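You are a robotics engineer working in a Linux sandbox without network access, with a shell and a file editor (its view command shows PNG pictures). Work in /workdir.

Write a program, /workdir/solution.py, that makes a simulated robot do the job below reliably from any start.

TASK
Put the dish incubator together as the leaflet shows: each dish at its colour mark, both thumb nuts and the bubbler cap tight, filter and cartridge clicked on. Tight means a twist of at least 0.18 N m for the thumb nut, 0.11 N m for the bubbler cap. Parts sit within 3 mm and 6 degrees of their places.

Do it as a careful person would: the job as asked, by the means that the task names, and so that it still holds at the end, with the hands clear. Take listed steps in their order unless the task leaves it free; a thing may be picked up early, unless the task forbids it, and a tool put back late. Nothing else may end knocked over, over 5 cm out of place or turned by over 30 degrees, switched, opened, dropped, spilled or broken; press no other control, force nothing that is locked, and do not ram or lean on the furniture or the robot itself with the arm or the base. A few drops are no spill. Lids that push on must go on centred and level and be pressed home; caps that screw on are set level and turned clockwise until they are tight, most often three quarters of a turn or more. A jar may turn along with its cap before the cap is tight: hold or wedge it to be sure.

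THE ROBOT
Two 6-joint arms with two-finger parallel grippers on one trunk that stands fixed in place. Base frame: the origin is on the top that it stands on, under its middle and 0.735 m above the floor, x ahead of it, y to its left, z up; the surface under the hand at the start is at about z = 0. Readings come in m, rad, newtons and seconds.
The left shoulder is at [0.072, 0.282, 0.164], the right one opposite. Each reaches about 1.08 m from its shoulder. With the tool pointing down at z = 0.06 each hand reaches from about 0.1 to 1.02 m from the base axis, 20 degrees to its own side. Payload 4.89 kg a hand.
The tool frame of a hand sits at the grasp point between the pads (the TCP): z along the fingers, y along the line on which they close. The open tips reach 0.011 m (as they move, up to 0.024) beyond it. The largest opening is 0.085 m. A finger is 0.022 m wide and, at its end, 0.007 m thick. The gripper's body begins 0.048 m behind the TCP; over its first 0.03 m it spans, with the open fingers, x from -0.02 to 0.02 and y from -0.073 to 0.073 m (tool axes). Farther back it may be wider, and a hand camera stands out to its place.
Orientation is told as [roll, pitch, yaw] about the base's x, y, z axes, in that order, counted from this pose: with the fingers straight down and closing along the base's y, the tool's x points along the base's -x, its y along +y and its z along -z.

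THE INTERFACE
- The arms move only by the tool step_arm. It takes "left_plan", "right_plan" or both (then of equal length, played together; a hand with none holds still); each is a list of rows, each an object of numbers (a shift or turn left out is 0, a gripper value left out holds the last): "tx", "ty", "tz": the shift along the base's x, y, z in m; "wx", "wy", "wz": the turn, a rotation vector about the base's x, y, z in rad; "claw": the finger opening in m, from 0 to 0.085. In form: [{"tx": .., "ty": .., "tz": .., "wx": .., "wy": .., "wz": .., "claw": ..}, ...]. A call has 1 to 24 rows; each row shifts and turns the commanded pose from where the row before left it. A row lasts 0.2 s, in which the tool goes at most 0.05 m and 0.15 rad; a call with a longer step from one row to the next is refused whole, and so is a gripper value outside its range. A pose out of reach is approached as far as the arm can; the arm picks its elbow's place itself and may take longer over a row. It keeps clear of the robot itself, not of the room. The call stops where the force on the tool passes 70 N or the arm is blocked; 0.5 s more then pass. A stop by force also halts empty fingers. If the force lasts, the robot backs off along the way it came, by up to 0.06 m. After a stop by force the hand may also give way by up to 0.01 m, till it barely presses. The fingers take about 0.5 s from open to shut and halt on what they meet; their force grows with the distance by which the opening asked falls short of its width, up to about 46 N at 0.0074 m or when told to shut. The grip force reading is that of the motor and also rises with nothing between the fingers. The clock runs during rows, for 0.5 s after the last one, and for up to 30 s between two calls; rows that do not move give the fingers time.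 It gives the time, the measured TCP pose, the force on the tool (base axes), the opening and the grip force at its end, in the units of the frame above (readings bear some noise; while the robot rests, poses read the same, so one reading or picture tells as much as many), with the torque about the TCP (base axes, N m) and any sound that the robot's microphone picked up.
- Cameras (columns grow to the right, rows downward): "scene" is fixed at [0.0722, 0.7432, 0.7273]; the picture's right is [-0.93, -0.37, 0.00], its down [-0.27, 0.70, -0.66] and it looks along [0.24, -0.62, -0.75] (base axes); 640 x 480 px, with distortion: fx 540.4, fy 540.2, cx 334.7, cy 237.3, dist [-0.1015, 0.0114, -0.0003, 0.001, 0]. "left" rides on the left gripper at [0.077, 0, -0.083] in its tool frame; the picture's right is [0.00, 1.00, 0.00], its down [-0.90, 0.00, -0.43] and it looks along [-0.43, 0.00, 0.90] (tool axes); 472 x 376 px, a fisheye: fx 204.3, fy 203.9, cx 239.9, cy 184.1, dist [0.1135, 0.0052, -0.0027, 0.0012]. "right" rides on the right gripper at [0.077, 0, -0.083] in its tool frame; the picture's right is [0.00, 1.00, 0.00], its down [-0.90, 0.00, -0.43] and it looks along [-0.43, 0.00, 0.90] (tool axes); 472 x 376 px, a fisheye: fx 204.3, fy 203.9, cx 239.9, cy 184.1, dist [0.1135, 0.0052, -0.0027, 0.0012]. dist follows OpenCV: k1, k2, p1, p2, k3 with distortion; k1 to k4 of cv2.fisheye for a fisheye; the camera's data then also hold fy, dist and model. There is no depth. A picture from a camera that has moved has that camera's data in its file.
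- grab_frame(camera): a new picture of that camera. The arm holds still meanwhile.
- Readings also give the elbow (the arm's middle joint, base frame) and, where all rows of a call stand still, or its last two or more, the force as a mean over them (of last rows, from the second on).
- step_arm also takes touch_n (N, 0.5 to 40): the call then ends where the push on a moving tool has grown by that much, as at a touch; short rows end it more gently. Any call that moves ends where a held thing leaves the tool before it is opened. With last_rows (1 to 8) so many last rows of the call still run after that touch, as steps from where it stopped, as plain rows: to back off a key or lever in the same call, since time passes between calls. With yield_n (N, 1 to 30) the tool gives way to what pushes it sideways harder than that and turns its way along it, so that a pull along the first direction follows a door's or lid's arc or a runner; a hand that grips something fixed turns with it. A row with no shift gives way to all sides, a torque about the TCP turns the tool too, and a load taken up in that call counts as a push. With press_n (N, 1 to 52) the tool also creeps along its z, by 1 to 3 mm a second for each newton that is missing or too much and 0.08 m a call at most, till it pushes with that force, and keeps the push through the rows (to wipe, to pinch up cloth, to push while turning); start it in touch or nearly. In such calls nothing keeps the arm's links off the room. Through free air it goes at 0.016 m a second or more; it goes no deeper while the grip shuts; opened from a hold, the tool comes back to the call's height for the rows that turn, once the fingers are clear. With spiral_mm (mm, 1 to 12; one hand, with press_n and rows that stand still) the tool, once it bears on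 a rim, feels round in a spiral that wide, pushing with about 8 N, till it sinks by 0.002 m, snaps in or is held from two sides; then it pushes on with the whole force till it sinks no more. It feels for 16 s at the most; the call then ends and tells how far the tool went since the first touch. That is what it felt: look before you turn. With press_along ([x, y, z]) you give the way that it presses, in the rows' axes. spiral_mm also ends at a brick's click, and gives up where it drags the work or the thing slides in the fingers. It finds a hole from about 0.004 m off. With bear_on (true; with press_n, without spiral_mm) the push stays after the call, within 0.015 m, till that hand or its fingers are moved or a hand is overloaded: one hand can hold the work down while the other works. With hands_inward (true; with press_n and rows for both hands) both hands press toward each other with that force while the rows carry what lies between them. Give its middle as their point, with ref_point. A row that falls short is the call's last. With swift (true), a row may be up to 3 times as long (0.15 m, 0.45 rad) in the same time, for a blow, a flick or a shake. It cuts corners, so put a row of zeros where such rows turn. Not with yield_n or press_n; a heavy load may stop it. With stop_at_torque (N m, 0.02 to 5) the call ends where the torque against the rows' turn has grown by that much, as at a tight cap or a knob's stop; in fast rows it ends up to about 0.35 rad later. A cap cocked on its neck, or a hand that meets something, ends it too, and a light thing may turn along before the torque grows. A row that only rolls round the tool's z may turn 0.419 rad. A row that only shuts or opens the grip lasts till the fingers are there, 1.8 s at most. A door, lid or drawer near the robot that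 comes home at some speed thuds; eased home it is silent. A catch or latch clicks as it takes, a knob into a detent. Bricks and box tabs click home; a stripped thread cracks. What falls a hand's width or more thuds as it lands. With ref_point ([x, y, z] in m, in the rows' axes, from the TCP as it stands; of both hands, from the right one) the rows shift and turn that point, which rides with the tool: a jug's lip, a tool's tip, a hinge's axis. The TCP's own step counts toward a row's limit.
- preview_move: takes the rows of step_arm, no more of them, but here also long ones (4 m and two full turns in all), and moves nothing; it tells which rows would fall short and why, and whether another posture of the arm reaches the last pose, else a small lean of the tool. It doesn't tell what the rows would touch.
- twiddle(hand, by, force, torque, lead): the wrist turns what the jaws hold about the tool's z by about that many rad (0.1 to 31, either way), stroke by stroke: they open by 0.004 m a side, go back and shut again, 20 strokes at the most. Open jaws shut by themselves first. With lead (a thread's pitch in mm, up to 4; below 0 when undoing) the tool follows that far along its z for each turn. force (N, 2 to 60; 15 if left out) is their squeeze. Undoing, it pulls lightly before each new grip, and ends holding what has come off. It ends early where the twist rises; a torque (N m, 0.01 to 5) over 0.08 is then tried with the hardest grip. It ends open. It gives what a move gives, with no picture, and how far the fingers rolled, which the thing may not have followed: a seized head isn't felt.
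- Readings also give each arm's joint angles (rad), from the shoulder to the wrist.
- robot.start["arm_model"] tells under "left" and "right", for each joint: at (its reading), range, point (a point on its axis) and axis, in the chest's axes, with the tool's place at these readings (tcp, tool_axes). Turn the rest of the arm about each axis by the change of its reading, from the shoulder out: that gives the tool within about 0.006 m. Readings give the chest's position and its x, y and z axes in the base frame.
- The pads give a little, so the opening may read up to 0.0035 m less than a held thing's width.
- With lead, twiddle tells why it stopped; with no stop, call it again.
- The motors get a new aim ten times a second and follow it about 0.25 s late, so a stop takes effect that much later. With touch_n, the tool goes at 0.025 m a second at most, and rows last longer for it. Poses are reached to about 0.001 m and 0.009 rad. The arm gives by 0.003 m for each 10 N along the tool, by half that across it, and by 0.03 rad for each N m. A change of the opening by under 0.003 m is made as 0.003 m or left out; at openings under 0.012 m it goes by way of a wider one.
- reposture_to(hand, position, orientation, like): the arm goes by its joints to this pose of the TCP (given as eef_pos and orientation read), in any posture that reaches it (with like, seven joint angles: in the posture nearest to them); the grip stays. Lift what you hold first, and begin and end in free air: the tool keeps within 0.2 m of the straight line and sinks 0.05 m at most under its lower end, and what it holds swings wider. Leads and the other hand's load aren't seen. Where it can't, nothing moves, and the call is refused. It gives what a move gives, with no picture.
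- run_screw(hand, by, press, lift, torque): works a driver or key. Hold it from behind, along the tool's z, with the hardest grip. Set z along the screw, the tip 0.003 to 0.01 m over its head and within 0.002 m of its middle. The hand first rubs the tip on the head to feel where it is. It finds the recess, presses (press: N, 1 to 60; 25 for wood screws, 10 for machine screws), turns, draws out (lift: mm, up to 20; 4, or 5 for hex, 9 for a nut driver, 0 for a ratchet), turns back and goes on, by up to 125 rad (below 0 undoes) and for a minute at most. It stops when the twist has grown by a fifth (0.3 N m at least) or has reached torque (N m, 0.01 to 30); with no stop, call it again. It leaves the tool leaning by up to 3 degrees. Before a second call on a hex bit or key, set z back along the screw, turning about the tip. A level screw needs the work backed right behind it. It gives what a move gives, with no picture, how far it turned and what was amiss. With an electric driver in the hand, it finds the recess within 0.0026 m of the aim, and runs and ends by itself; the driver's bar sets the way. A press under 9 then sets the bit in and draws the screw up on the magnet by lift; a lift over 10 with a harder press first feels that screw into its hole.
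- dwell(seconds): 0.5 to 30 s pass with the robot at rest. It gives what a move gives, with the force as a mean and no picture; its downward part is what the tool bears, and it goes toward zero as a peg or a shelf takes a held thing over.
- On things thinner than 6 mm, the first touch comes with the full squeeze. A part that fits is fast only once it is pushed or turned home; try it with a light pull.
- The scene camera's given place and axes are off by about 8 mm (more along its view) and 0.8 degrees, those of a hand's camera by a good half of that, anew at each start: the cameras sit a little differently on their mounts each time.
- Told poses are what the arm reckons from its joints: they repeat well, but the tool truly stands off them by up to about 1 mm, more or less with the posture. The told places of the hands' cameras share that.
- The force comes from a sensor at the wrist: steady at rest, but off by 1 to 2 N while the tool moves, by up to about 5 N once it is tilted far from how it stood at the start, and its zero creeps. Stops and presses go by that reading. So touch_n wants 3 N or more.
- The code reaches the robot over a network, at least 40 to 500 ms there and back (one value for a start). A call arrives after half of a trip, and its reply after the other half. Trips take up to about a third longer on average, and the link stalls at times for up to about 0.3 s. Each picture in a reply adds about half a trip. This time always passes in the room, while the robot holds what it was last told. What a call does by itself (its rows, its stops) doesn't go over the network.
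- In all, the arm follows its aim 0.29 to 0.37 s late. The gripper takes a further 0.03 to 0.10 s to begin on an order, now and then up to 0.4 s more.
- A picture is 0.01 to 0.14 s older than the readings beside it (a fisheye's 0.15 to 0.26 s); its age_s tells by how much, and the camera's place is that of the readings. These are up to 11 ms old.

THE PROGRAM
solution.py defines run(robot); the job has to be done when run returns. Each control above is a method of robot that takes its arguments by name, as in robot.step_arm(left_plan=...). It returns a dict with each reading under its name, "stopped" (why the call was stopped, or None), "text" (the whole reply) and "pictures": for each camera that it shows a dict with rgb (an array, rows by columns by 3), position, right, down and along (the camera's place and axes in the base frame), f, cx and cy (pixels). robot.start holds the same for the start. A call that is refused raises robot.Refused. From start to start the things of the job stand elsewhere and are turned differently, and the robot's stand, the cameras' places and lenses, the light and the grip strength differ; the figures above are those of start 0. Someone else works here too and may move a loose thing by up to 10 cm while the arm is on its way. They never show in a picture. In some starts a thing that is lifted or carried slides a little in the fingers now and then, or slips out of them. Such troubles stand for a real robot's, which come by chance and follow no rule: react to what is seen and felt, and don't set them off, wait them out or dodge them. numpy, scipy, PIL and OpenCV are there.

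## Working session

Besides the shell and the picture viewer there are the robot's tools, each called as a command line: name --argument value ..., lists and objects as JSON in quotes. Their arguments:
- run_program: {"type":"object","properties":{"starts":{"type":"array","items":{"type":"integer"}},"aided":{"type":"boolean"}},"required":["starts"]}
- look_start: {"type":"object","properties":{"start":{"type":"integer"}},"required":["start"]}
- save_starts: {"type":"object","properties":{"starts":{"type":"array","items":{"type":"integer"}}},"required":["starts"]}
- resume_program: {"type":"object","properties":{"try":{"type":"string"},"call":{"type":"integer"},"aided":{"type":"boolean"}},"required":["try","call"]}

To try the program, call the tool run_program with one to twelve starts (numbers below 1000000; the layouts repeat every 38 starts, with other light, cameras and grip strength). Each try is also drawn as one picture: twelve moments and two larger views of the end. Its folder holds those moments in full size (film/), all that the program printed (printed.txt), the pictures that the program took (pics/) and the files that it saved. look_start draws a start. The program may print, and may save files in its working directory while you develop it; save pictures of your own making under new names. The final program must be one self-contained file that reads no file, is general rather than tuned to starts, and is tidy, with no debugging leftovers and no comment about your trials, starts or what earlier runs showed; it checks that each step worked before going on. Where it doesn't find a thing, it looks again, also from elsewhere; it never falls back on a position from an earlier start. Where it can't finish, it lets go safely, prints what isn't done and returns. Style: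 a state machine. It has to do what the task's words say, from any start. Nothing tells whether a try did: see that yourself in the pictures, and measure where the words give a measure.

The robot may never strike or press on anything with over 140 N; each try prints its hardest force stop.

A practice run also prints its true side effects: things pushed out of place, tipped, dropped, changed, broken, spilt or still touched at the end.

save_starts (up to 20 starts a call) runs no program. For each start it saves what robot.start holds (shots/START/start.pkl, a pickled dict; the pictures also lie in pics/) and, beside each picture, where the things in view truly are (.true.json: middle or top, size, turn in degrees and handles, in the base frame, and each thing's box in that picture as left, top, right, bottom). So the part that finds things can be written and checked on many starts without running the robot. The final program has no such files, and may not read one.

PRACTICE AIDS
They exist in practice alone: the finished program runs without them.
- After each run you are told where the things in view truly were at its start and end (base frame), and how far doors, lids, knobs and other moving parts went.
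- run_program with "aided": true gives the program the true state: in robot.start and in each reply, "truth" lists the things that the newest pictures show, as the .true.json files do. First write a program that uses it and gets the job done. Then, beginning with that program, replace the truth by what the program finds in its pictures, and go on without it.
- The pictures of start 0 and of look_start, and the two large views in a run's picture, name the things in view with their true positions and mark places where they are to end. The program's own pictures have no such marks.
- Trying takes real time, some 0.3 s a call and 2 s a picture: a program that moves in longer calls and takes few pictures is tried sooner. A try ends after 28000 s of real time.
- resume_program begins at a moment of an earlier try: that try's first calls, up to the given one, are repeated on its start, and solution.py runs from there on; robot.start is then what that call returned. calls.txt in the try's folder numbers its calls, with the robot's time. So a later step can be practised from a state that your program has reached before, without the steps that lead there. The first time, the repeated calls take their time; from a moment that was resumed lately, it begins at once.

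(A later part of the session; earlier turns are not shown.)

```bash
cd /workdir && cat src/p6_eyes.py
```

```text
# ---------------------------------------------------------------- finding things

CAMERA_SIGMA = [4 * MM] * 3 + [0.7 * DEG] * 3 + [0.004, 0.006, 0.006]
SIGHT, NEAR = 0.55, 0.29
LEAST_MERIT = 0.38
MISTAKEN_FOR = {"water": ("mat",), "pink": ("glass", "red")}


def on_the_flat(shift, swing):
    """A fit's sigma for something that stands level at a known height."""
    return [shift, shift, 1e-5, 1e-5, 1e-5, swing]


def loosely(shift, rise, swing):
    """A fit's sigma for something that may be tipped."""
    return [shift, shift, rise, swing, swing, swing]


def leeway(part, guess):
    """The sigma and the reaches of a first, rough fit."""
    if part.sides == 2 and tilt(guess) > 15 * DEG:
        return loosely(6 * MM, 4 * MM, 8 * DEG), (12, 8, 5, 3) if part is PLATE else (6, 3)
    return on_the_flat(5 * MM, 8 * DEG), (8, 4) if part is BOTTLE else (4,)


class Plan:
    """A picture laid flat on a level plane under the camera."""

    def __init__(self, view, height, cell, half_size):
        steps = np.arange(-half_size, half_size, cell)
        x, y = np.meshgrid(view.eye[0] + steps, view.eye[1] + steps, indexing="ij")
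        self.view, self.cell, self.points = view, cell, np.dstack([x, y, np.full(x.shape, height)])
        self.pixels = view.project(self.points)
        self.colours, self.inside = view.colours(self.pixels), view.in_frame(self.pixels)

    def painted(self, paint, sheen=0.0):
        return self.inside & (likeness(paint, self.colours, sheen) > 0.5)

    def blobs(self, mask, least, most):
        """The pixels at the middles of patches whose largest inner circle has a radius in this range."""
        filled = np.zeros(mask.shape, np.uint8)
        outlines, _ = cv2.findContours(mask.astype(np.uint8), cv2.RETR_LIST, cv2.CHAIN_APPROX_NONE)
        for outline in outlines:
            if cv2.contourArea(outline) < (4 * most / self.cell) ** 2:
                cv2.drawContours(filled, [outline], 0, 1, cv2.FILLED)
        depth = cv2.distanceTransform(filled, cv2.DIST_L2, 5) * self.cell
        count, labels = cv2.connectedComponents((depth > least).astype(np.uint8))
        patches = [np.nonzero(labels == label) for label in range(1, count)]
        return [self.pixels[patch].mean(0) for patch in patches if depth[patch].max() < most]

    def patches(self, paint, least, most):
        """The blobs of a paint. Black may run into the shadows on the board, which are bluer."""
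        mask = self.painted(paint)
        pixels = self.blobs(mask, least, most)
        if paint == "black":
            warm = self.blobs(mask & (cv2.blur(self.colours[..., 0] - self.colours[..., 2], (3, 3)) > 0), least, most)
            pixels += [pixel for pixel in warm if all(length(pixel - other) > 2 for other in pixels)]
        return pixels

    def rings(self, radius):
        """The pixels at the middles of bright rings round a darker hole."""
        bright, size = self.colours.min(-1), round(radius / self.cell)
        kernel = cv2.circle(np.zeros((2 * size + 1,) * 2, np.uint8), (size, size), size, 1)
        hole = cv2.blur(bright, (size, size))
        return self.blobs(cv2.erode(bright, kernel) > 1.12 * hole + 0.02, 0, radius)

    def windows(self, paint, radius):
        """The pixels at the middles of round gaps of about this radius in a paint."""
        count, labels = cv2.connectedComponents((~self.painted(paint)).astype(np.uint8))
        shares = np.bincount(labels.ravel()) * self.cell ** 2 / (np.pi * radius ** 2)
        return [self.pixels[labels == label].mean(0) for label in range(1, count) if 0.5 < shares[label] < 2.5]

    def unlike_the_ground(self, bench):
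        """Where the picture is bluer than the table, and where it is paler than the board."""
        below = self.view.at_height(self.pixels, BOARD_TOP)
        off_board = BOARD.distance(carry(inverse(bench), below)) > 3 * MM
        shade, board = self.colours[..., 0], (~off_board & self.painted("board")).astype(np.float32)
        window = (round(0.14 / self.cell),) * 2
        paler = shade * cv2.blur(board, window) > 1.16 * cv2.blur(shade * board, window)
        return off_board & self.painted("water"), ~off_board & self.painted("glass") & paler


def attitudes(part, tips):
    """Rotations in which a part may be found, tipped by these angles."""
    for tip in tips:
        yaws, spins = range(0, 360 // part.sides, 15) if part.sides else [0], [0]
        if 0 < tip < np.pi:
            yaws = range(0, 360, 20)
            spins = range(0, 360 // part.sides, 45) if part.sides and tip < 45 * DEG else [0]
        yield from (turn(yaw * DEG * Z) @ turn(tip * X) @ turn(spin * DEG * Z) for yaw in yaws for spin in spins)


class Eyes:
    """Keeps the world in step with the pictures."""

    def __init__(self, world):
        self.world = world
        self.marks = {}

    def face(self):
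        """The flat features on the incubator's top."""
        return [MAT, *(Solid(colour, (3, 18), -0.02, 0, place) for colour, place in self.marks.items())]

    def landmarks(self):
        """What the incubator is known by, and the least quality of a true fit.

        The cover's walls blur the edges of the mat, so the dishes stand in for it once they are set.
        """
        world = self.world
        dishes = [item for item in world.items if item.seated and item.part in DISHES.values()]
        if len(dishes) < len(DISHES):
            return [*self.face(), *([RING] if self.marks else [])], 0.3
        lids = [dish.part.shown[0].moved(carry(inverse(world.base), dish.key)) for dish in dishes]
        return [*self.face()[1:], RING, *lids], 0.15

    def screens(self, without=None):
        """The solids that may hide something or be its backdrop."""
        world = self.world
        things = [(item.part.shown, item.pose) for item in world.items if item is not without]
        things += [([HOUSING, SOCKET, NIPPLE, *STUDS, MAT], world.base), ([HOLDER, BOARD], world.bench),
                   (LEAFLET.solids, world.leaflet)]
        return [(solid, pose) for solids, pose in things for solid in solids if solid.paint not in CLEAR_PAINTS]

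    @staticmethod
    def base_guesses(view):
        """Poses at which a plan of the picture looks like the white housing with its dark mat."""
        plan = Plan(view, BASE_TOP, 6 * MM, 0.75)
        seen = view.sees(plan.points.reshape(-1, 3)).reshape(plan.points.shape[:2])
        shades = np.where(seen, plan.colours.min(-1), 0.5).astype(np.float32)
        steps = np.arange(-30, 31) * plan.cell
        patch, guesses = np.array(list(itertools.product(steps, steps, [-0.01 * MM]))), []
        for yaw in np.arange(0, 360, 5) * DEG:
            local = patch @ turn(yaw * Z)
            outside = HOUSING.distance(local - MM * Z)
            shade = np.where(MAT.distance(local) <= 0, 0.15, np.where(outside <= 0, 1.0, 0.5))
            shade, mask = (image.reshape(61, 61).astype(np.float32) for image in (shade, outside < 20 * MM))
            match = np.nan_to_num(cv2.matchTemplate(shades, shade, cv2.TM_CCOEFF_NORMED, mask=mask), posinf=0)
            row, column = np.unravel_index(match.argmax(), match.shape)
            guesses.append((match.max(), rigid(plan.points[row + 30, column + 30], turn(yaw * Z))))
        return [pose for score, pose in sorted(guesses, key=lambda guess: -guess[0])[:3] if score > 0.55]

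    def find_base(self, views, near=None):
        """Search the views for the incubator, anywhere or near a pose. Returns its pose, or None."""
        best, (solids, best_quality) = None, self.landmarks()
        for view in views:
            for guess in self.base_guesses(view):
                if near is not None and not np.allclose(guess, near, atol=(0.7, 0.7, 0.7, 0.12)):
                    continue
                reach = max(3, 12 * MM * view.focal[0] / length(view.eye - guess[:3, 3]))
                pose, quality = fit(solids, guess, [view], on_the_flat(10 * MM, 5 * DEG), np.geomspace(reach, 1.5, 5))
                if quality > best_quality:
                    best, best_quality = pose, quality
        return best

    def read_marks(self, views):
        """Learn which colour stands at which mark. Returns whether all four were clear."""
        votes = np.zeros((4, 4))
        for view, (row, place) in itertools.product(views, enumerate(MARK_PLACES)):
            strip = carry(self.world.on_base(place), np.outer(spread(14 * MM, 4 * MM), Y))
            strip = strip[view.sees(strip, self.screens())]
            if len(strip):
                votes[row] += [view.paint_at(colour, strip).sum() for colour in COLOURS]
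        order = max(itertools.permutations(range(4)), key=lambda order: votes[range(4), order].sum())
        self.marks = {COLOURS[index]: place for index, place in zip(order, MARK_PLACES)}
        return (votes[range(4), order] > 0.6 * votes.sum(1) + 2).all()

    def calibrate(self, views):
        """Fit one camera's error, with the incubator's pose, to views from several sides."""
        world, camera, found = self.world, views[0].camera, self.find_base(views, self.world.base)
        if found is not None:
            world.base = world.bench = found
        for sigma, reaches in [(8 * MM, (12, 9, 6, 4, 3)), (3 * MM, (2.5, 2, 1.5))]:
            world.base, quality = fit(self.face(), world.base, views, on_the_flat(sigma, 2 * DEG) + CAMERA_SIGMA,
                                      reaches, self.screens())
            if not self.marks and not self.read_marks(views):
                self.marks = {}
        return quality > 0.45 and bool(self.marks) and length(camera.error[:3]) < 25 * MM

    def find_board(self, views):
        """Place the board, which the incubator stands on at first."""
        world = self.world
        pose, quality = fit([BOARD, HOLDER], world.base, views, on_the_flat(10 * MM, 2 * DEG),
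                            screens=[(HOUSING, world.base)])
        world.bench = pose if quality > 0.3 else world.base

    def find_leaflet(self, views):
        """Place the leaflet behind the board: where the views, laid on its plane, show the same print."""
        world, across, details = self.world, np.arange(-350, 351, 5) * MM, []
        sheet = carry(world.bench @ LEAFLET_POSE, list(itertools.product([0], across, np.arange(20, 280, 5) * MM)))
        for view in views:
            shade = cv2.blur(view.colours(view.project(sheet).reshape(len(across), -1, 2)).min(-1), (1, 3))
            shade[~view.sees(sheet).reshape(shade.shape)] = np.nan
            details.append(np.tanh(np.gradient(shade, axis=0) / 0.15))
        alike = sum(np.nansum(first * second, 1) for first, second in itertools.combinations(details, 2))
        printed = np.clip(alike, 0, np.median(alike[np.abs(across) < 0.12]))
        world.leaflet_shift = max(across[np.abs(across) < 0.12],
                                  key=lambda shift: printed[np.abs(across - shift) < 212 * MM].sum())

    def sightings(self, part, low, high):
        """Spots of two plans that may show one of the part's solids, and how it would be tipped."""
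        tips, slants = self.world.tips(part), self.world.slants(part)
        if part is BOTTLE:
            neck, glass, water = part.shown
            mouth = neck.moved(neck.centre + neck.half * Z)
            yield from ((mouth, pixel, slants[slants < 45 * DEG]) for pixel in high.rings(10 * MM))
            for solid, mask in zip((water, glass), low.unlike_the_ground(self.world.bench)):
                yield from ((solid, pixel, slants) for pixel in low.blobs(mask, 9 * MM, 35 * MM))
        if part is DISHES["yellow"]:
            yield from ((part.solids[1], pixel, tips[:1]) for pixel in low.windows("yellow", 11 * MM))
        if part in DISHES.values() and part in self.world.upset:
            bottom = part.underside[0]
            pixels = low.blobs(low.painted(bottom.paint, bottom.sheen), 12 * MM, 33 * MM)
            yield from ((bottom, pixel, tips[-1:]) for pixel in pixels)
        for solid in part.shown[:2 if part is CARTRIDGE else 1]:
            least = solid.half.min() if tips.any() else solid.half[0]
            if solid.paint in VIVID_PAINTS:
                pixels = low.patches(solid.paint, 0.6 * least, 1.3 * solid.half[0] + 10 * MM)
                yield from ((solid, pixel, slants) for pixel in pixels)

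    def explained(self, view, paint, pixel):
        """Whether a spot of this paint belongs to the robot, the leaflet or something known."""
        world = self.world
        low, high = (view.at_height(pixel[None], height) for height in (0.01, 0.085))
        if length(low[0] - view.eye) > SIGHT or view.shows_robot_at(low[0]):
            return True
        alike = (paint, *MISTAKEN_FOR.get(paint, ())) if paint in VIVID_PAINTS else (*CLEAR_PAINTS, "white")
        things = [(item.part.solids, item.pose) for item in world.items]
        things += [([*self.face(), RING], world.base), ([HOLDER], world.bench)]
        screens = [(solid, pose) for solids, pose in things for solid in solids if solid.paint in alike]
        screens += [(SOCKET, world.base)] if paint == "black" else []
        tall = [(solid, pose) for thing, pose in world.surroundings() for solid in thing.solids]
        return not (view.sees(low, screens) & view.sees(high, tall))[0]

    def guesses(self, view, part, solid, pixel, tips):
        """Poses at which the part, resting on something, shows this solid at this pixel."""
        tops = self.world.tops()
        for rotation in attitudes(part, tips):
            rise = (rotation @ solid.centre)[2] - (part.skin @ rotation[2]).min()
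            for height, face, pose in tops:
                point = view.at_height(pixel, height + rise)
                if face.distance(carry(inverse(pose), point - (rise + MM) * Z)) <= 6 * MM:
                    yield rigid(point - rotation @ solid.centre, rotation)
                    if face is BOARD:
                        break

    def laid_level(self, part, pose):
        """The nearest pose in which the part rests on the level face under it."""
        axis, key = pose[:3, 2], part.shown[0].centre
        tip = min(self.world.tips(part), key=lambda tip: abs(tip - tilt(pose)))
        resting = np.sin(tip) * unit(axis * (1, 1, 0)) + np.cos(tip) * Z
        rotation = level_across(resting) if 0 < tip < np.pi else turn(shortest_turn(axis, resting)) @ pose[:3, :3]
        level = rigid(carry(pose, key) - rotation @ key, rotation)
        floor = self.world.floor(carry(pose, key)) + (TUBE_PLAY if part is CAP and tilt(level) < 45 * DEG else 0)
        return shifted(level, (floor - carry(level, part.skin)[:, 2].min()) * Z)

    def over_board(self, points, margin):
        offsets = carry(inverse(self.world.bench), points) - BOARD.centre
        return (np.abs(offsets) < BOARD.half + margin)[:, :2].all(1)

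    def propped(self, part, pose):
        """The pose in which a flat-bottomed part rests here, perhaps with one end on the board."""
        foot, level = part.solids[-1], turn(shortest_turn(pose[:3, 2], Z)) @ pose[:3, :3]
        rim = foot.sharp_edges()[:, :3] * (1, 1, 0) @ level.T
        floors = BOARD_TOP * self.over_board(rim + pose[:3, 3], 3 * MM)
        slope_x, slope_y, height = linprog(Z, -(rim + Z), -floors, bounds=(None, None)).x
        return rigid((*pose[:2, 3], height), turn((slope_y, -slope_x, 0)) @ level)

    def in_the_holder(self, part, pose):
        """Whether the part would lie where the holder is."""
        depth = -HOLDER.distance(carry(inverse(self.world.bench) @ pose, part.skin)).min()
        return depth > 7 * MM and (part is not CAP or tilt(pose) > 20 * DEG)

    @staticmethod
    def judge(part, pose, views, screens, sigma, reaches=(4, 3, 2, 1.5)):
        """Fit the part. Returns its pose and a merit that counts both its edges and its paints."""
        pose, quality = fit(part.looks(pose), pose, views, sigma, reaches, screens)
        seen, painted = appearance(part, pose, views[-1], screens)
        glassy = part is BOTTLE or (part.heart == "glass" and part.looks(pose) is part.flank)
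        return pose, quality / (0.75 if glassy else 1) * ramp(painted, 0.2, 0.7) * ramp(seen, 0.3, 0.6)

    def measure(self, part, pose, views, screens):
        """Fit the part at rest on the level or on the board's edge, or tipped where near views clearly say so."""
        options, level = [], self.laid_level(part, pose)
        fallen = part in self.world.upset and not part.can_lie
        if distance_to(views[-1], part, pose) < NEAR + 0.05 * fallen:
            swing, doubt = (25 * DEG, 0.1 / len(views)) if part.can_lie else (8 * DEG, 0.13 if fallen else 0.25)
            pose, merit = self.judge(part, pose, views, screens, loosely(5 * MM, 3 * MM * len(views), swing))
            level = self.laid_level(part, pose)
            shift, swing = part.apart(pose, level)
            if shift > 4 * MM or swing > max(3 * DEG, 3 * MM / part.bound):
                sunk = max(0, -self.world.gaps(carry(pose, part.skin), self.world.obstacles()[:2]).min())
                sight = views[-1].eye - pose[:3, 3]
                options.append((shifted(pose, sunk * sight / sight[2]), merit - doubt))
        level, merit = self.judge(part, level, views, screens, on_the_flat(5 * MM, 15 * DEG))
        sunk = self.over_board(carry(level, part.skin), -4 * MM).any() and level[2, 3] < BOARD_TOP / 2
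        options.append((level, merit - 0.15 * sunk))
        if not part.can_lie and tilt(self.propped(part, level)) > tilt(level) + 1 * DEG:
            for _ in range(2):
                level, merit = self.judge(part, self.propped(part, level), views, screens, on_the_flat(5 * MM, 5 * DEG))
            options.append((level, merit))
        return max(options, key=lambda option: option[1])

    def identify(self, part, guesses, views, screens):
        """The best of these guesses, fitted, and its merit. Standing is likelier than lying."""
        screens = [screen for screen in screens if any(view.may_matter(screen, part, guesses[0]) for view in views)]
        rough = [self.judge(part, guess, views, screens, *leeway(part, guess))
                 for guess in guesses if not self.in_the_holder(part, guess)]
        rough = sorted((pair for pair in rough if pair[1] > LEAST_MERIT / 4), key=lambda pair: -pair[1])
        kinds = [[pose for pose, _ in rough if np.digitize(tilt(pose), (10 * DEG, 20 * DEG, UPTURNED)) == kind][:most]
                 for kind, most in enumerate((3, 3, 6 if part in (BOTTLE, PLATE) else 3, 3))]
        fine = [self.measure(part, pose, views, screens) for poses in kinds for pose in poses]
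        return max(fine, key=lambda pair: pair[1] - 0.06 * abs(wrap(tilt(pair[0]), np.pi)), default=(guesses[0], 0.0))

    def search(self, views, leads=()):
        """Add to the world those missing parts that the views show. leads are items just given up."""
        world, found = self.world, []
        for view in views if world.missing() else ():
            plans = [Plan(view, height, 1.5 * MM, min(0.42, 1.5 * view.eye[2])) for height in (0.025, 0.075)]
            trials = [(item.part, item.part.heart, view.project(item.key), [item.pose]) for item in leads]
            trials += [(part, solid.paint, pixel, list(self.guesses(view, part, solid, pixel, tips)))
                       for part in dict.fromkeys(world.missing())
                       for solid, pixel, tips in self.sightings(part, *plans)
                       if not self.explained(view, solid.paint, pixel)]
            found += [(*self.identify(part, guesses, [view], self.screens()), part, view, paint, pixel)
                      for part, paint, pixel, guesses in trials]
        for pose, merit, part, view, paint, pixel in sorted(found, key=lambda each: -each[1]):
            if merit > LEAST_MERIT and part in world.missing() and not self.explained(view, paint, pixel):
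                world.items.append(Item(part, pose, view))

    def follow_base(self, view):
        """Fit the incubator anew where the view shows it well; what is on it moves along."""
        world, (solids, least_quality) = self.world, self.landmarks()
        dishes = [dish.shown[0] for dish in DISHES.values() if MAT not in solids]
        screens = [screen for screen in self.screens() if screen[0] not in (HOUSING, MAT, *dishes)]
        outline = carry(world.base, np.vstack([solid.sharp_edges()[:, :3] + solid.centre for solid in solids]))
        trust = ramp(view.sees(outline, screens).mean(), 0.4, 0.7)
        if length(view.eye - world.base[:3, 3]) > NEAR or not trust:
            return
        sigma = on_the_flat(2 * MM * trust, 0.5 * DEG * trust)
        pose, quality = fit(solids, world.base, [view], sigma, (4, 3, 2, 1.5), screens)
        if quality < least_quality:
            pose = self.find_base([view], world.base)
        if pose is not None:
            for item in world.items:
                if item.seated:
                    item.pose = pose @ inverse(world.base) @ item.pose
            world.base = pose

    def follow_holder(self, view):
        """Correct the board's place by the holder on it, where the view shows that well."""
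        world, screens = self.world, [screen for screen in self.screens() if screen[0] is not HOLDER]
        outline = carry(world.bench, HOLDER.sharp_edges()[:, :3] + HOLDER.centre)
        if length(view.eye - outline.mean(0)) < 0.24 and view.sees(outline, screens).mean() > 0.7:
            pose, quality = fit([HOLDER], world.bench, [view], on_the_flat(3 * MM, 1e-5), screens=screens)
            if quality > 0.5:
                world.bench = pose

    def observe(self, view, held=None):
        """Check the loose items that this view shows from near, and look for those that are missing."""
        world, doubted = self.world, {}
        self.follow_base(view)
        self.follow_holder(view)
        for item in world.items:
            part, screens = item.part, self.screens(item)
            if item.seated or item is held or distance_to(view, part, item.pose) > NEAR:
                continue
            screens = [screen for screen in screens if view.may_matter(screen, part, item.pose)]
            seen, painted = appearance(part, item.pose, view, screens)
            pose, merit = self.judge(part, item.pose, [view], screens, on_the_flat(5 * MM, 10 * DEG))
            unsure = merit < LEAST_MERIT or item.distance > NEAR or length((pose - item.pose)[:3, 3]) > 3 * MM
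            if (seen > 0.85 and unsure) or (seen > 0.6 and merit < LEAST_MERIT / 3):
                doubted[item] = painted > 0.4 and merit > LEAST_MERIT / 2
        world.items = [item for item in world.items if item not in doubted]
        self.search([view], doubted)
        for item, likely in doubted.items():
            pixel = view.project(item.key)
            if likely and item.part in world.missing() and not self.explained(view, item.part.heart, pixel):
                world.items.append(item)

    def refine(self, item, view, earlier):
        """Fit an item to this view, together with an earlier near one if they agree. Returns whether it is made out."""
        part = item.part
        tips = [*self.world.tips(part), *[45 * DEG] * part.can_lie]
        pivots = [solid.centre for solid in (part.shown[::2] if part is BOTTLE else part.shown[:1])]
        guesses = [rigid(carry(item.pose, pivot) - rotation @ pivot, rotation)
                   for pivot, rotation in itertools.product(pivots, attitudes(part, tips))]
        if part in self.world.upset and not part.can_lie:
            guesses += self.guesses(view, part, part.shown[0], view.project(item.key), self.world.slants(part))
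        near = earlier and distance_to(earlier, part, item.pose) < NEAR
        for views in ([earlier, view], [view]) if near else ([view],):
            pose, merit = self.identify(part, [item.pose, *guesses], views, self.screens(item))
            if merit > LEAST_MERIT:
                item.pose = pose
                item.seen_in(view)
                return True
        return False

    def look(self, arm, held=None):
        """Take a picture and bring the world up to date with it."""
        view = arm.picture(self.world.other(arm))
        self.observe(view, held)
        return view

    def in_hand(self, item, view, swings=(0,)):
        """Fit the held item, which may have slid down in the fingers and swung by one of these angles."""
        screens, sigma = self.screens(item), loosely(1.5 * MM, 3 * MM, 2 * DEG)
        pads = view.tool @ rigid(12 * MM * Z)
        poses = [shifted(pads @ rigid(rotation=turn(swing * Y)) @ inverse(pads) @ item.pose, -drop * MM * Z)
                 for swing in swings for drop in (0, 4, 8)]
        return max((self.judge(item.part, pose, [view], screens, sigma) for pose in poses), key=lambda pair: pair[1])

    def settle(self, item, view, sigma, least_merit=LEAST_MERIT / 2):
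        """Fit a seated item anew, where the view shows it. Returns whether it does."""
        pose, merit = self.judge(item.part, item.pose, [view], self.screens(item), sigma)
        if merit > least_merit:
            item.pose = pose
        return merit > least_merit
```

```bash
cd /workdir && cat src/p7_job.py
```

```text
# ---------------------------------------------------------------- the job

MOST_TROUBLES = 12
MOST_SLIDE = 16 * MM
LOOK_TURNS = np.array([0, 40, -40, 80, -80, 120, -120]) * DEG
TAPS = np.vstack([radius * MM * circle(count) for radius, count in [(0, 1), (1.5, 6), (0.6, 2), (3, 7), (0.6, 3)]])
LOOKOUTS = list(itertools.product((60, 190, -70, -170), (0, -200, 200, -380, 380, -540, 540)))


@dataclass(eq=False)
class Step:
    """One picture of the leaflet. Sizes are in mm, on the incubator.

    The part comes to rest loose above its final height, and is then screwed down (pitch, twist),
    clicked on, or left as it is. On its way to that rest it meets what guides it at the height
    entry, and rim is the lowest height at which it can stick. The carrier is the step that it rests
    on, and covered are the steps that cannot be put right after it.
    """

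    part: Part
    place: tuple
    height: float = 0
    loose: float = 0
    entry: float = 0
    rim: float = 0
    yaw: float = 0
    carrier: "Step" = None
    covered: tuple = ()
    pitch: float = 0
    twist: float = 0
    item: Item = None
    turns: float = 0
    done: bool = False

    @property
    def guided(self):
        """Whether the part goes on a stud, a nipple or into a socket, which sets its place."""
        return self.entry > 5

    def sunk(self):
        """How far the part has been screwed down."""
        return min(self.turns * self.pitch, self.loose) * MM

    def nominal(self, world):
        return world.on_base(self.place, self.height * MM, self.yaw)

    def final(self, world):
        """Where the part belongs, given where the part under it has come to stand."""
        goal = self.nominal(world)
        if self.carrier:
            goal = self.carrier.item.pose @ inverse(self.carrier.nominal(world)) @ goal
        return goal

    def rest(self, world):
        return shifted(self.final(world), self.loose * MM * Z)


def leaflet_steps(marks):
    plates = {place[1]: Step(PLATE, place, entry=4, rim=8, yaw=90 * DEG) for place in PLATE_PLACES}
    dishes = [Step(DISHES[colour], (np.sign(x) * WELL_OFFSET, y), WELL_FLOOR, entry=4, rim=4, carrier=plates[y])
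              for colour, (x, y) in marks.items()]
    cover = Step(COVER, (0, 50), entry=18, rim=16, covered=(*plates.values(), *dishes))
    nuts = [Step(NUT, place, 38, loose=6, entry=10, rim=9, pitch=1, twist=0.3) for place in STUD_PLACES]
    bottle = Step(BOTTLE, SOCKET_PLACE, entry=18, rim=16)
    cap = Step(CAP, SOCKET_PLACE, 20, loose=9, entry=39, rim=4, carrier=bottle, pitch=3, twist=0.22)
    return [*cover.covered, cover, *nuts, bottle, cap,
            Step(FILTER, SOCKET_PLACE, 73, loose=1, entry=8, rim=8, carrier=cap),
            Step(CARTRIDGE, NIPPLE_PLACE, loose=5, entry=6, rim=6)]


class Job:
    """The state machine. Each state is a method that returns the next one."""

    def __init__(self, robot):
        self.link = Link(robot)
        self.arms = [Arm(self.link, side) for side in ("left", "right")]
        self.world = World(self.arms)
        self.eyes = Eyes(self.world)
        self.arm, self.steps, self.step, self.grasp = self.arms[0], [], None, None
        self.holding, self.last_seen, self.in_doubt = False, {}, ()
        self.troubles = collections.Counter()

    def run(self):
        state = self.survey
        while state:
            try:
                state = state()
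            except Trouble as trouble:
                print(f"{self.step.part.name if self.step else 'survey'}: {trouble}")
                self.troubles[self.step] += 1
                state = self.recover if self.troubles[self.step] < MOST_TROUBLES else self.give_up

    # ------------------------------------------------------------ moves shared by the states

    def park(self, arm):
        if length((arm.pose - arm.rest)[:3, 3]) < 10 * MM:
            return
        if self.world.base is None:
            above = shifted(arm.pose, max(0, 0.42 - arm.pose[2, 3]) * Z)
            way = line(arm.pose, above) + arm.sweep(above, arm.rest)
        else:
            way = next(filter(arm.reaches, self.world.all_routes(arm, arm.rest, arm.opening)), None)
        if not way:
            raise Trouble(f"there is no free way back for the {arm.side} hand")
        arm.follow(way)

    def passable(self, arm, ways):
        """The first of these ways that the arm can follow, with the other one parked; None without one."""
        for way in ways:
            self.park(self.world.other(arm))
            if arm.reaches(way):
                return way
        return None

    def travel(self, arm, ways, opening=None):
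        """Take this arm along one of these ways. Returns whether it could follow any."""
        way = self.passable(arm, ways)
        if not way:
            return False
        self.arm = arm
        if opening:
            arm.set_fingers(min(opening, arm.opening))
        arm.follow(way)
        if opening:
            arm.set_fingers(opening)
        return True

    def hover(self, arm, stance):
        ways = self.world.all_routes(arm, shifted(stance.tool, HOVER * Z), min(stance.opening, arm.opening))
        if not self.travel(arm, ways, stance.opening):
            raise Trouble(f"there is no free way for the {arm.side} hand")

    def carry_over(self, height):
        """Carry the held item to this height over the grasp's place."""
        grasp = self.grasp
        ways = self.world.all_routes(grasp.arm, shifted(grasp.place.tool, height * Z), grasp.handle.width, grasp)
        if not self.travel(grasp.arm, ways):
            raise Trouble("there is no free way to carry it")

    def go_over(self, arm, point, yaws, heights, asides=(0,)):
        """Bring the arm's camera over a point. Returns whether that could be done."""
        return self.travel(arm, self.world.vantage(arm, point, yaws, heights, asides), WIDE_OPEN)

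    def look_at(self, point, heights, side=0):
        """Look at a point from above with whichever arm can, from another side at each new try."""
        arms = sorted(self.arms, key=lambda arm: (arm is not self.arm) * 0.15 + length(arm.shoulder - point))
        for aside, arm in itertools.product((0, 0.07, 0.14), arms):
            yaws = arm.pan(rigid(point, DOWN)) + np.roll(LOOK_TURNS, -self.troubles[self.step] - side)
            if self.go_over(arm, point, yaws, heights, {aside, -aside}):
                return self.eyes.look(arm)
        return None

    def arms_in_turn(self):
        return [self.arm, self.world.other(self.arm)]

    def can_do(self, grasp):
        """Whether there is a way to the grasp's stances, and the arm can follow it."""
        arm, world, pick, slack = grasp.arm, self.world, grasp.pick, SLACK * grasp.aside
        ways = [[arm.pose]] if self.holding else world.routes(arm, arm.pose, pick.tool, pick.opening, slack=slack)
        there = self.passable(arm, ways)
        grasp.in_reach = bool(there)
        onward = world.routes(arm, there[-1], grasp.place.tool, grasp.handle.width, grasp, slack) if there else ()
        return any(arm.reaches(there + way) for way in onward)

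    def check_hold(self, view):
        """See how far the held item has slid down, at the least, and that it has not swung round."""
        grasp, item = self.grasp, self.grasp.item
        pose, merit = self.eyes.in_hand(item, view)
        grasp.slid = max(0, (item.pose - pose)[2, 3] - 2 * MM) if merit > LEAST_MERIT and not self.step.guided else 0
        if merit < LEAST_MERIT / 4:
            pose, merit = self.eyes.in_hand(item, view, np.arange(-45, 46, 6) * DEG)
            if merit > LEAST_MERIT:
                grasp.hold = inverse(view.tool) @ pose
                raise Trouble("it has swung round in the fingers")

    def let_go(self):
        grasp = self.grasp
        grasp.item.pose = grasp.arm.pose @ grasp.hold
        grasp.item.seen_in(None)
        grasp.arm.ease_off()
        grasp.arm.set_fingers(grasp.place.opening)
        self.holding = False
        grasp.arm.rise()

    def stand_over(self, item):
        """Bring a hand, upright, over a seated item."""
        for arm in self.arms_in_turn():
            self.grasp = Grasp(arm, item, item.part.handle, item.part.handle.hold())
            self.grasp.pick = self.world.best_stance(self.grasp, item.pose)
            if self.grasp.pick:
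                return self.hover(arm, self.grasp.pick)
        raise Trouble("neither hand can stand over it")

    def take_again(self):
        """Come down round the step's seated item. Returns the tool's pose there."""
        if not np.allclose(self.arm.pose, shifted(self.grasp.pick.tool, HOVER * Z), atol=0.015):
            self.stand_over(self.step.item)
        grasp = self.grasp
        tool = grasp.item.part.likest(grasp.item.pose, grasp.pick.tool @ grasp.hold) @ inverse(grasp.hold)
        self.arm.move(shifted(tool, 0.75 * HOVER * Z))
        self.arm.lower(tool)
        return tool

    def leave(self, tool):
        """Open the fingers, and go back to where the hand stood over this pose."""
        arm = self.arm
        arm.ease_off()
        arm.set_fingers(self.grasp.pick.opening)
        arm.rise()
        arm.follow(arm.sweep(arm.pose, shifted(tool, HOVER * Z), elbow_room=0))

    def tries(self):
        """Try to get the held item in, at its place and round it.

        Yields how high it stands each time, and whether that height can be taken for the rim's.
        """
        step, arm, tool = self.step, self.grasp.arm, self.grasp.place.tool
        for offset in TAPS:
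            arm.move(shifted(tool, offset + (arm.pose - tool)[2, 3] * Z))
            if not arm.feel(shifted(tool, offset - 5 * MM * Z)):
                raise Trouble("nothing bears it at its place")
            yield (arm.pose - tool)[2, 3], not step.guided
            for options in [{}, {"spiral_mm": 3 if offset.any() else 5}] * step.guided:
                arm.press(9, 4, **options)
                yield (arm.pose - tool)[2, 3], not options
            arm.ease_off()
            arm.rise((step.rim + 3) * MM)

    def sits_right(self, step, view):
        """Whether the view shows the step's item in its place; if so, its pose is corrected."""
        item, before = step.item, step.item.pose
        if not view or not self.eyes.settle(item, view, on_the_flat(3 * MM, 5 * DEG)):
            return False
        shift, swing = item.part.apart(item.pose, shifted(step.rest(self.world), -step.sunk() * Z))
        right = shift < (4.5 if step.guided else 2.3) * MM and swing < (8 if step.guided else 4) * DEG
        item.pose = before if not right else midway(before, item.pose) if step.guided or step.done else item.pose
        return right

    def undo(self, step):
        """Count the step's item as loose again, and so what rests on it."""
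        for each in self.steps:
            if each.item and step in (each, each.carrier):
                each.item.seated = False
                each.item, each.done = None, False

    def forget(self, item):
        self.last_seen[item.part] = item.key
        self.world.items = [each for each in self.world.items if each is not item]

    # ------------------------------------------------------------ states

    def survey(self):
        """Find the incubator, learn the cameras' errors on it, and list the parts."""
        world, eyes = self.world, self.eyes
        for arm in self.arms:
            self.park(arm)
        views = [arm.picture(world.other(arm)) for arm in self.arms]
        world.base = world.bench = eyes.find_base(views)
        if world.base is None:
            raise Trouble("the incubator is not in sight")
        wide = []
        for arm in self.arms:
            facing = heading(world.base)
            if self.go_over(arm, world.on_base((60, -200 * arm.mirror))[:3, 3], facing + LOOK_TURNS / 2, (0.3, 0.36)):
                wide.append(arm.picture(world.other(arm)))
            near = [arm.picture(world.other(arm)) for side in np.array([-55, 20, 95]) * DEG * arm.mirror
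                    if self.go_over(arm, carry(world.base, MAT.centre), facing + side + LOOK_TURNS / 3, (0.14, 0.18))]
            if len(near) < 2 or not eyes.calibrate(near):
                raise Trouble(f"the {arm.side} camera did not get a clear look at the incubator")
        for view in views + wide:
            view.recalibrate()
        eyes.find_board(wide + views)
        eyes.find_leaflet(wide + views)
        eyes.search(wide)
        self.steps = leaflet_steps(eyes.marks)
        return self.choose

    def choose(self):
        """Take up the first step that is not done."""
        step = next((step for step in self.steps if not step.done), None)
        if step is None:
            return self.finish
        if step is not self.step:
            self.step, self.in_doubt = step, step.covered
        if step.item:
            return self.check
        return self.seek if step.part in self.world.missing() else self.inspect

    def seek(self):
        """Look round for the step's part, beginning where it was last seen."""
        part, world = self.step.part, self.world
        world.upset.add(part)
        points = [world.on_base(place)[:3, 3] for place in LOOKOUTS]
        if part in self.last_seen:
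            points = sorted([self.last_seen[part], *points], key=lambda point: length(point - self.last_seen[part]))
        for point in points:
            if self.look_at(point, (0.22, 0.28, 0.34)) and part not in world.missing():
                break
        if world.loose(part):
            return self.inspect
        self.troubles[self.step] += 3
        raise Trouble("it was not found")

    def inspect(self):
        """Look at the part from straight above."""
        item = self.world.loose(self.step.part)[0]
        self.last_seen[item.part], earlier = item.key, item.view
        view = self.look_at(carry(item.pose, item.part.middle), (0.14, 0.17, 0.2))
        items = self.world.loose(item.part)
        if not items:
            raise Trouble("it is no longer where it was seen")
        if view and item in items:
            self.eyes.refine(item, view, earlier)
        return self.plan

    def plan(self):
        """Choose an item and a grasp: straight to its place, or else to a spot from which that works."""
        items, goal = self.world.loose(self.step.part), self.step.rest(self.world)
        self.grasp = next(filter(self.can_do, self.world.ways(items, goal, self.arms_in_turn())), None)
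        if self.grasp is None:
            self.forget(items[0])
            raise Trouble("neither hand can take it")
        return self.review if self.in_doubt and not self.grasp.aside else self.approach

    def review(self):
        """Look whether the parts that this step builds on are still in their places."""
        steps, self.in_doubt = self.in_doubt, ()
        for side in (0, 3, 4):
            view = self.look_at(np.mean([step.item.key for step in steps], axis=0), (0.17, 0.2, 0.24), side)
            steps = [step for step in steps if not self.sits_right(step, view)]
            if not steps:
                return self.choose
        for step in steps:
            self.undo(step)
        raise Trouble(f"the {steps[0].part.name} has left its place")

    def approach(self):
        """Stand over the item, look again, and aim at where it is now."""
        grasp, world = self.grasp, self.world
        arm, part, expected = grasp.arm, grasp.item.part, grasp.pick.tool @ grasp.hold
        self.last_seen[part], earlier = grasp.item.key, grasp.item.view
        self.hover(arm, grasp.pick)
        view = self.eyes.look(arm)
        item = min(world.loose(part), key=lambda item: part.apart(item.pose, expected)[0], default=None)
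        if item is None or part.apart(item.pose, expected)[0] > (70 if part is BOTTLE else 20) * MM:
            raise Trouble("it is no longer where it was seen")
        if not self.eyes.refine(item, view, earlier):
            self.forget(item)
            raise Trouble("it cannot be made out from above")
        grasp.item, (shift, swing) = item, part.apart(item.pose, expected)
        stance = world.stance(grasp, part.likest(item.pose, expected), slack=1.5 * MM)
        if shift > 15 * MM or swing > 20 * DEG or not stance:
            raise Trouble("it lies otherwise than it seemed")
        grasp.pick = stance
        return self.grip

    def grip(self):
        """Come down round the item and close the fingers on it."""
        grasp = self.grasp
        arm, item = grasp.arm, grasp.item
        arm.move(shifted(grasp.pick.tool, 0.75 * HOVER * Z))
        arm.set_fingers(grasp.pick.opening)
        try:
            arm.lower(grasp.pick.tool)
        except Trouble:
            self.world.bumps.append(grasp.pick.tool)
            raise
        arm.set_fingers(grasp.handle.shut)
        if not arm.holds(grasp.handle, 1.6 * MM):
            self.forget(item)
            raise Trouble("the fingers did not close on it")
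        self.holding, self.link.sounds = True, ""
        return self.put_aside if grasp.aside else self.deliver

    def deliver(self):
        """Carry the item over its place, and look at the place from there."""
        grasp, step, world = self.grasp, self.step, self.world
        arm, item = grasp.arm, grasp.item
        self.carry_over((step.entry + 25) * MM)
        item.pose = arm.pose @ grasp.hold
        view = self.eyes.look(arm, item)
        self.check_hold(view)
        if step.carrier:
            under, before = step.carrier.item, step.carrier.item.pose
            self.eyes.settle(under, view, on_the_flat(1 * MM, 1 * DEG), LEAST_MERIT)
            under.pose = midway(before, under.pose)
        tool = item.part.likest(step.rest(world), grasp.place.tool @ grasp.hold) @ inverse(grasp.hold)
        grasp.place.tool, moved = tool, length((tool - grasp.place.tool)[:2, 3])
        if moved > 15 * MM:
            raise Trouble("its place has moved")
        return self.seat

    def seat(self):
        """Lower the item by feel until it rests in its place, and let go.

        It may have slid in the fingers unseen, so a touch well under the highest one counts as well.
        """
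        grasp, step = self.grasp, self.step
        highest = step.rim * MM + grasp.slid
        grasp.arm.move(shifted(grasp.place.tool, (step.entry + 20) * MM * Z))
        for height, square in self.tries():
            highest = max(highest, height * square)
            if not grasp.arm.holds(grasp.handle):
                raise Trouble("it slipped out of the fingers")
            if height < min(highest - step.rim / 2 * MM, MOST_SLIDE):
                break
        else:
            raise Trouble("it does not go in")
        self.let_go()
        step.item, step.turns, grasp.item.seated = grasp.item, 0, True
        rest = step.rest(self.world)
        step.item.pose = shifted(rest, (step.item.pose - rest)[:3, 3] * (0.5, 0.5, 0))
        return self.check

    def put_aside(self):
        """Set the item down on the spot that its grasp names."""
        grasp = self.grasp
        self.carry_over(grasp.margin)
        grasp.arm.feel(shifted(grasp.place.tool, -6 * MM * Z))
        self.let_go()
        return self.choose

    def check(self):
        """Look from above whether the item has come to rest in its place."""
        step, item = self.step, self.step.item
        if step.loose or length(yaw_and_lean(self.arm.pose)[1]) > 20 * DEG:
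            self.stand_over(item)
        for side in (0, 3, 4):
            view = self.look_at(item.key, (0.2, 0.24), side) if side else self.eyes.look(self.arm)
            if self.sits_right(step, view):
                step.done = not step.loose
                return self.choose if step.done else self.screw if step.pitch else self.click
        if item.part is CAP and view and appearance(CAP, item.pose, view, self.eyes.screens(item))[1] > 0.4:
            return self.straighten
        self.undo(step)
        raise Trouble("it does not sit right")

    def straighten(self):
        """Right a cocked nut or cap: grip it from two sides in turn, and feel it down onto its thread."""
        step, tool = self.step, self.take_again()
        arm, key = self.arm, step.item.key
        quarter = -np.copysign(np.pi / 2, wrap(yaw_and_lean(tool)[0] - arm.pan(tool)))
        for angle in (0, quarter):
            arm.move(rigid(key, turn(angle * Z)) @ shifted(tool, -key))
            arm.set_fingers(step.part.handle.shut)
            arm.press(9, 4)
            arm.press(9, 4, spiral_mm=4)
            arm.ease_off()
            arm.set_fingers(self.grasp.pick.opening)
        self.leave(tool)
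        step.item.pose, step.turns = shifted(step.item.pose, step.sunk() * Z), 0
        raise Trouble("it sat askew")

    def screw(self):
        """Turn a nut or the cap clockwise until it takes the twist."""
        step, tool = self.step, self.take_again()
        arm, due, tight = self.arm, step.loose / step.pitch, False
        while not tight and step.turns < due + 3:
            arm.shift_to((step.item.pose @ inverse(self.grasp.hold))[:3, 3])
            reply = self.link.call("twiddle", hand=arm.side, by=3 * np.pi, torque=step.twist, lead=step.pitch)
            before, tight = step.sunk(), "torque asked" in str(reply["stopped"])
            step.turns += max(reply["fingers rolled"] / (2 * np.pi), 0.2)
            step.item.pose = shifted(step.item.pose, (before - step.sunk()) * Z)
        self.leave(tool)
        if not tight:
            self.undo(step)
            raise Trouble("it did not get tight")
        step.done = step.turns > due / 3
        return self.choose if step.done else self.straighten

    def click(self):
        """Push the filter or the cartridge down, harder and harder, until it is heard to snap on."""
        step, tool = self.step, self.take_again()
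        self.arm.set_fingers(step.part.handle.shut)
        for force in (20, 32, 43, 52):
            self.arm.press(force, 10)
            if "snap" in self.link.sounds:
                break
        self.leave(tool)
        if "snap" not in self.link.sounds:
            self.undo(step)
            raise Trouble("it did not click")
        step.item.pose = shifted(step.item.pose, -step.loose * MM * Z)
        step.done = True
        return self.choose

    def recover(self):
        """Get the hand empty and clear, so that the step can begin again."""
        arm, grasp = self.arm, self.grasp
        if not self.steps:
            return self.survey
        self.world.upset.add(self.step.part)
        carrier = self.step.carrier
        self.in_doubt = self.step.covered or ([carrier] if carrier and self.holding and not carrier.loose else ())
        if self.holding and not arm.holds(grasp.handle):
            self.holding = False
            grasp.item.pose = arm.pose @ grasp.hold
            self.forget(grasp.item)
        if self.holding and np.allclose(arm.pose, grasp.pick.tool, atol=(0.05, 0.05, 0.05, 3 * MM)):
            grasp.place = grasp.pick
            self.world.bumps.append(grasp.pick.tool)
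            self.let_go()
        if self.holding:
            grasp.item.pose = grasp.pick.tool @ grasp.hold
            if not any(map(self.can_do, self.world.asides(grasp.item, [grasp], None))):
                grasp.place = grasp.pick
            return self.put_aside
        if arm.opening < self.step.part.handle.width + 4 * MM:
            arm.set_fingers(self.step.part.handle.width + 10 * MM)
        if not self.world.is_free(arm, arm.pose, arm.opening):
            arm.rise()
        if arm.links(arm.pose)[2] < 0:
            self.park(arm)
        return self.choose

    def give_up(self):
        """Set down what the hand still holds, right where it is."""
        with contextlib.suppress(Trouble):
            if self.holding:
                self.arm.feel(shifted(self.arm.pose, -self.arm.pose[2, 3] * Z), step=3 * MM)
                self.let_go()
        return self.finish

    def finish(self):
        """Take the hands clear and tell what is left undone."""
        for arm in self.arms_in_turn():
            with contextlib.suppress(Trouble):
                self.park(arm)
        undone = [step.part.name for step in self.steps if not step.done] if self.steps else ["everything"]
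        print("Not done: " + ", ".join(undone) if undone else "All done.")


def run(robot):
    Job(robot).run()
```

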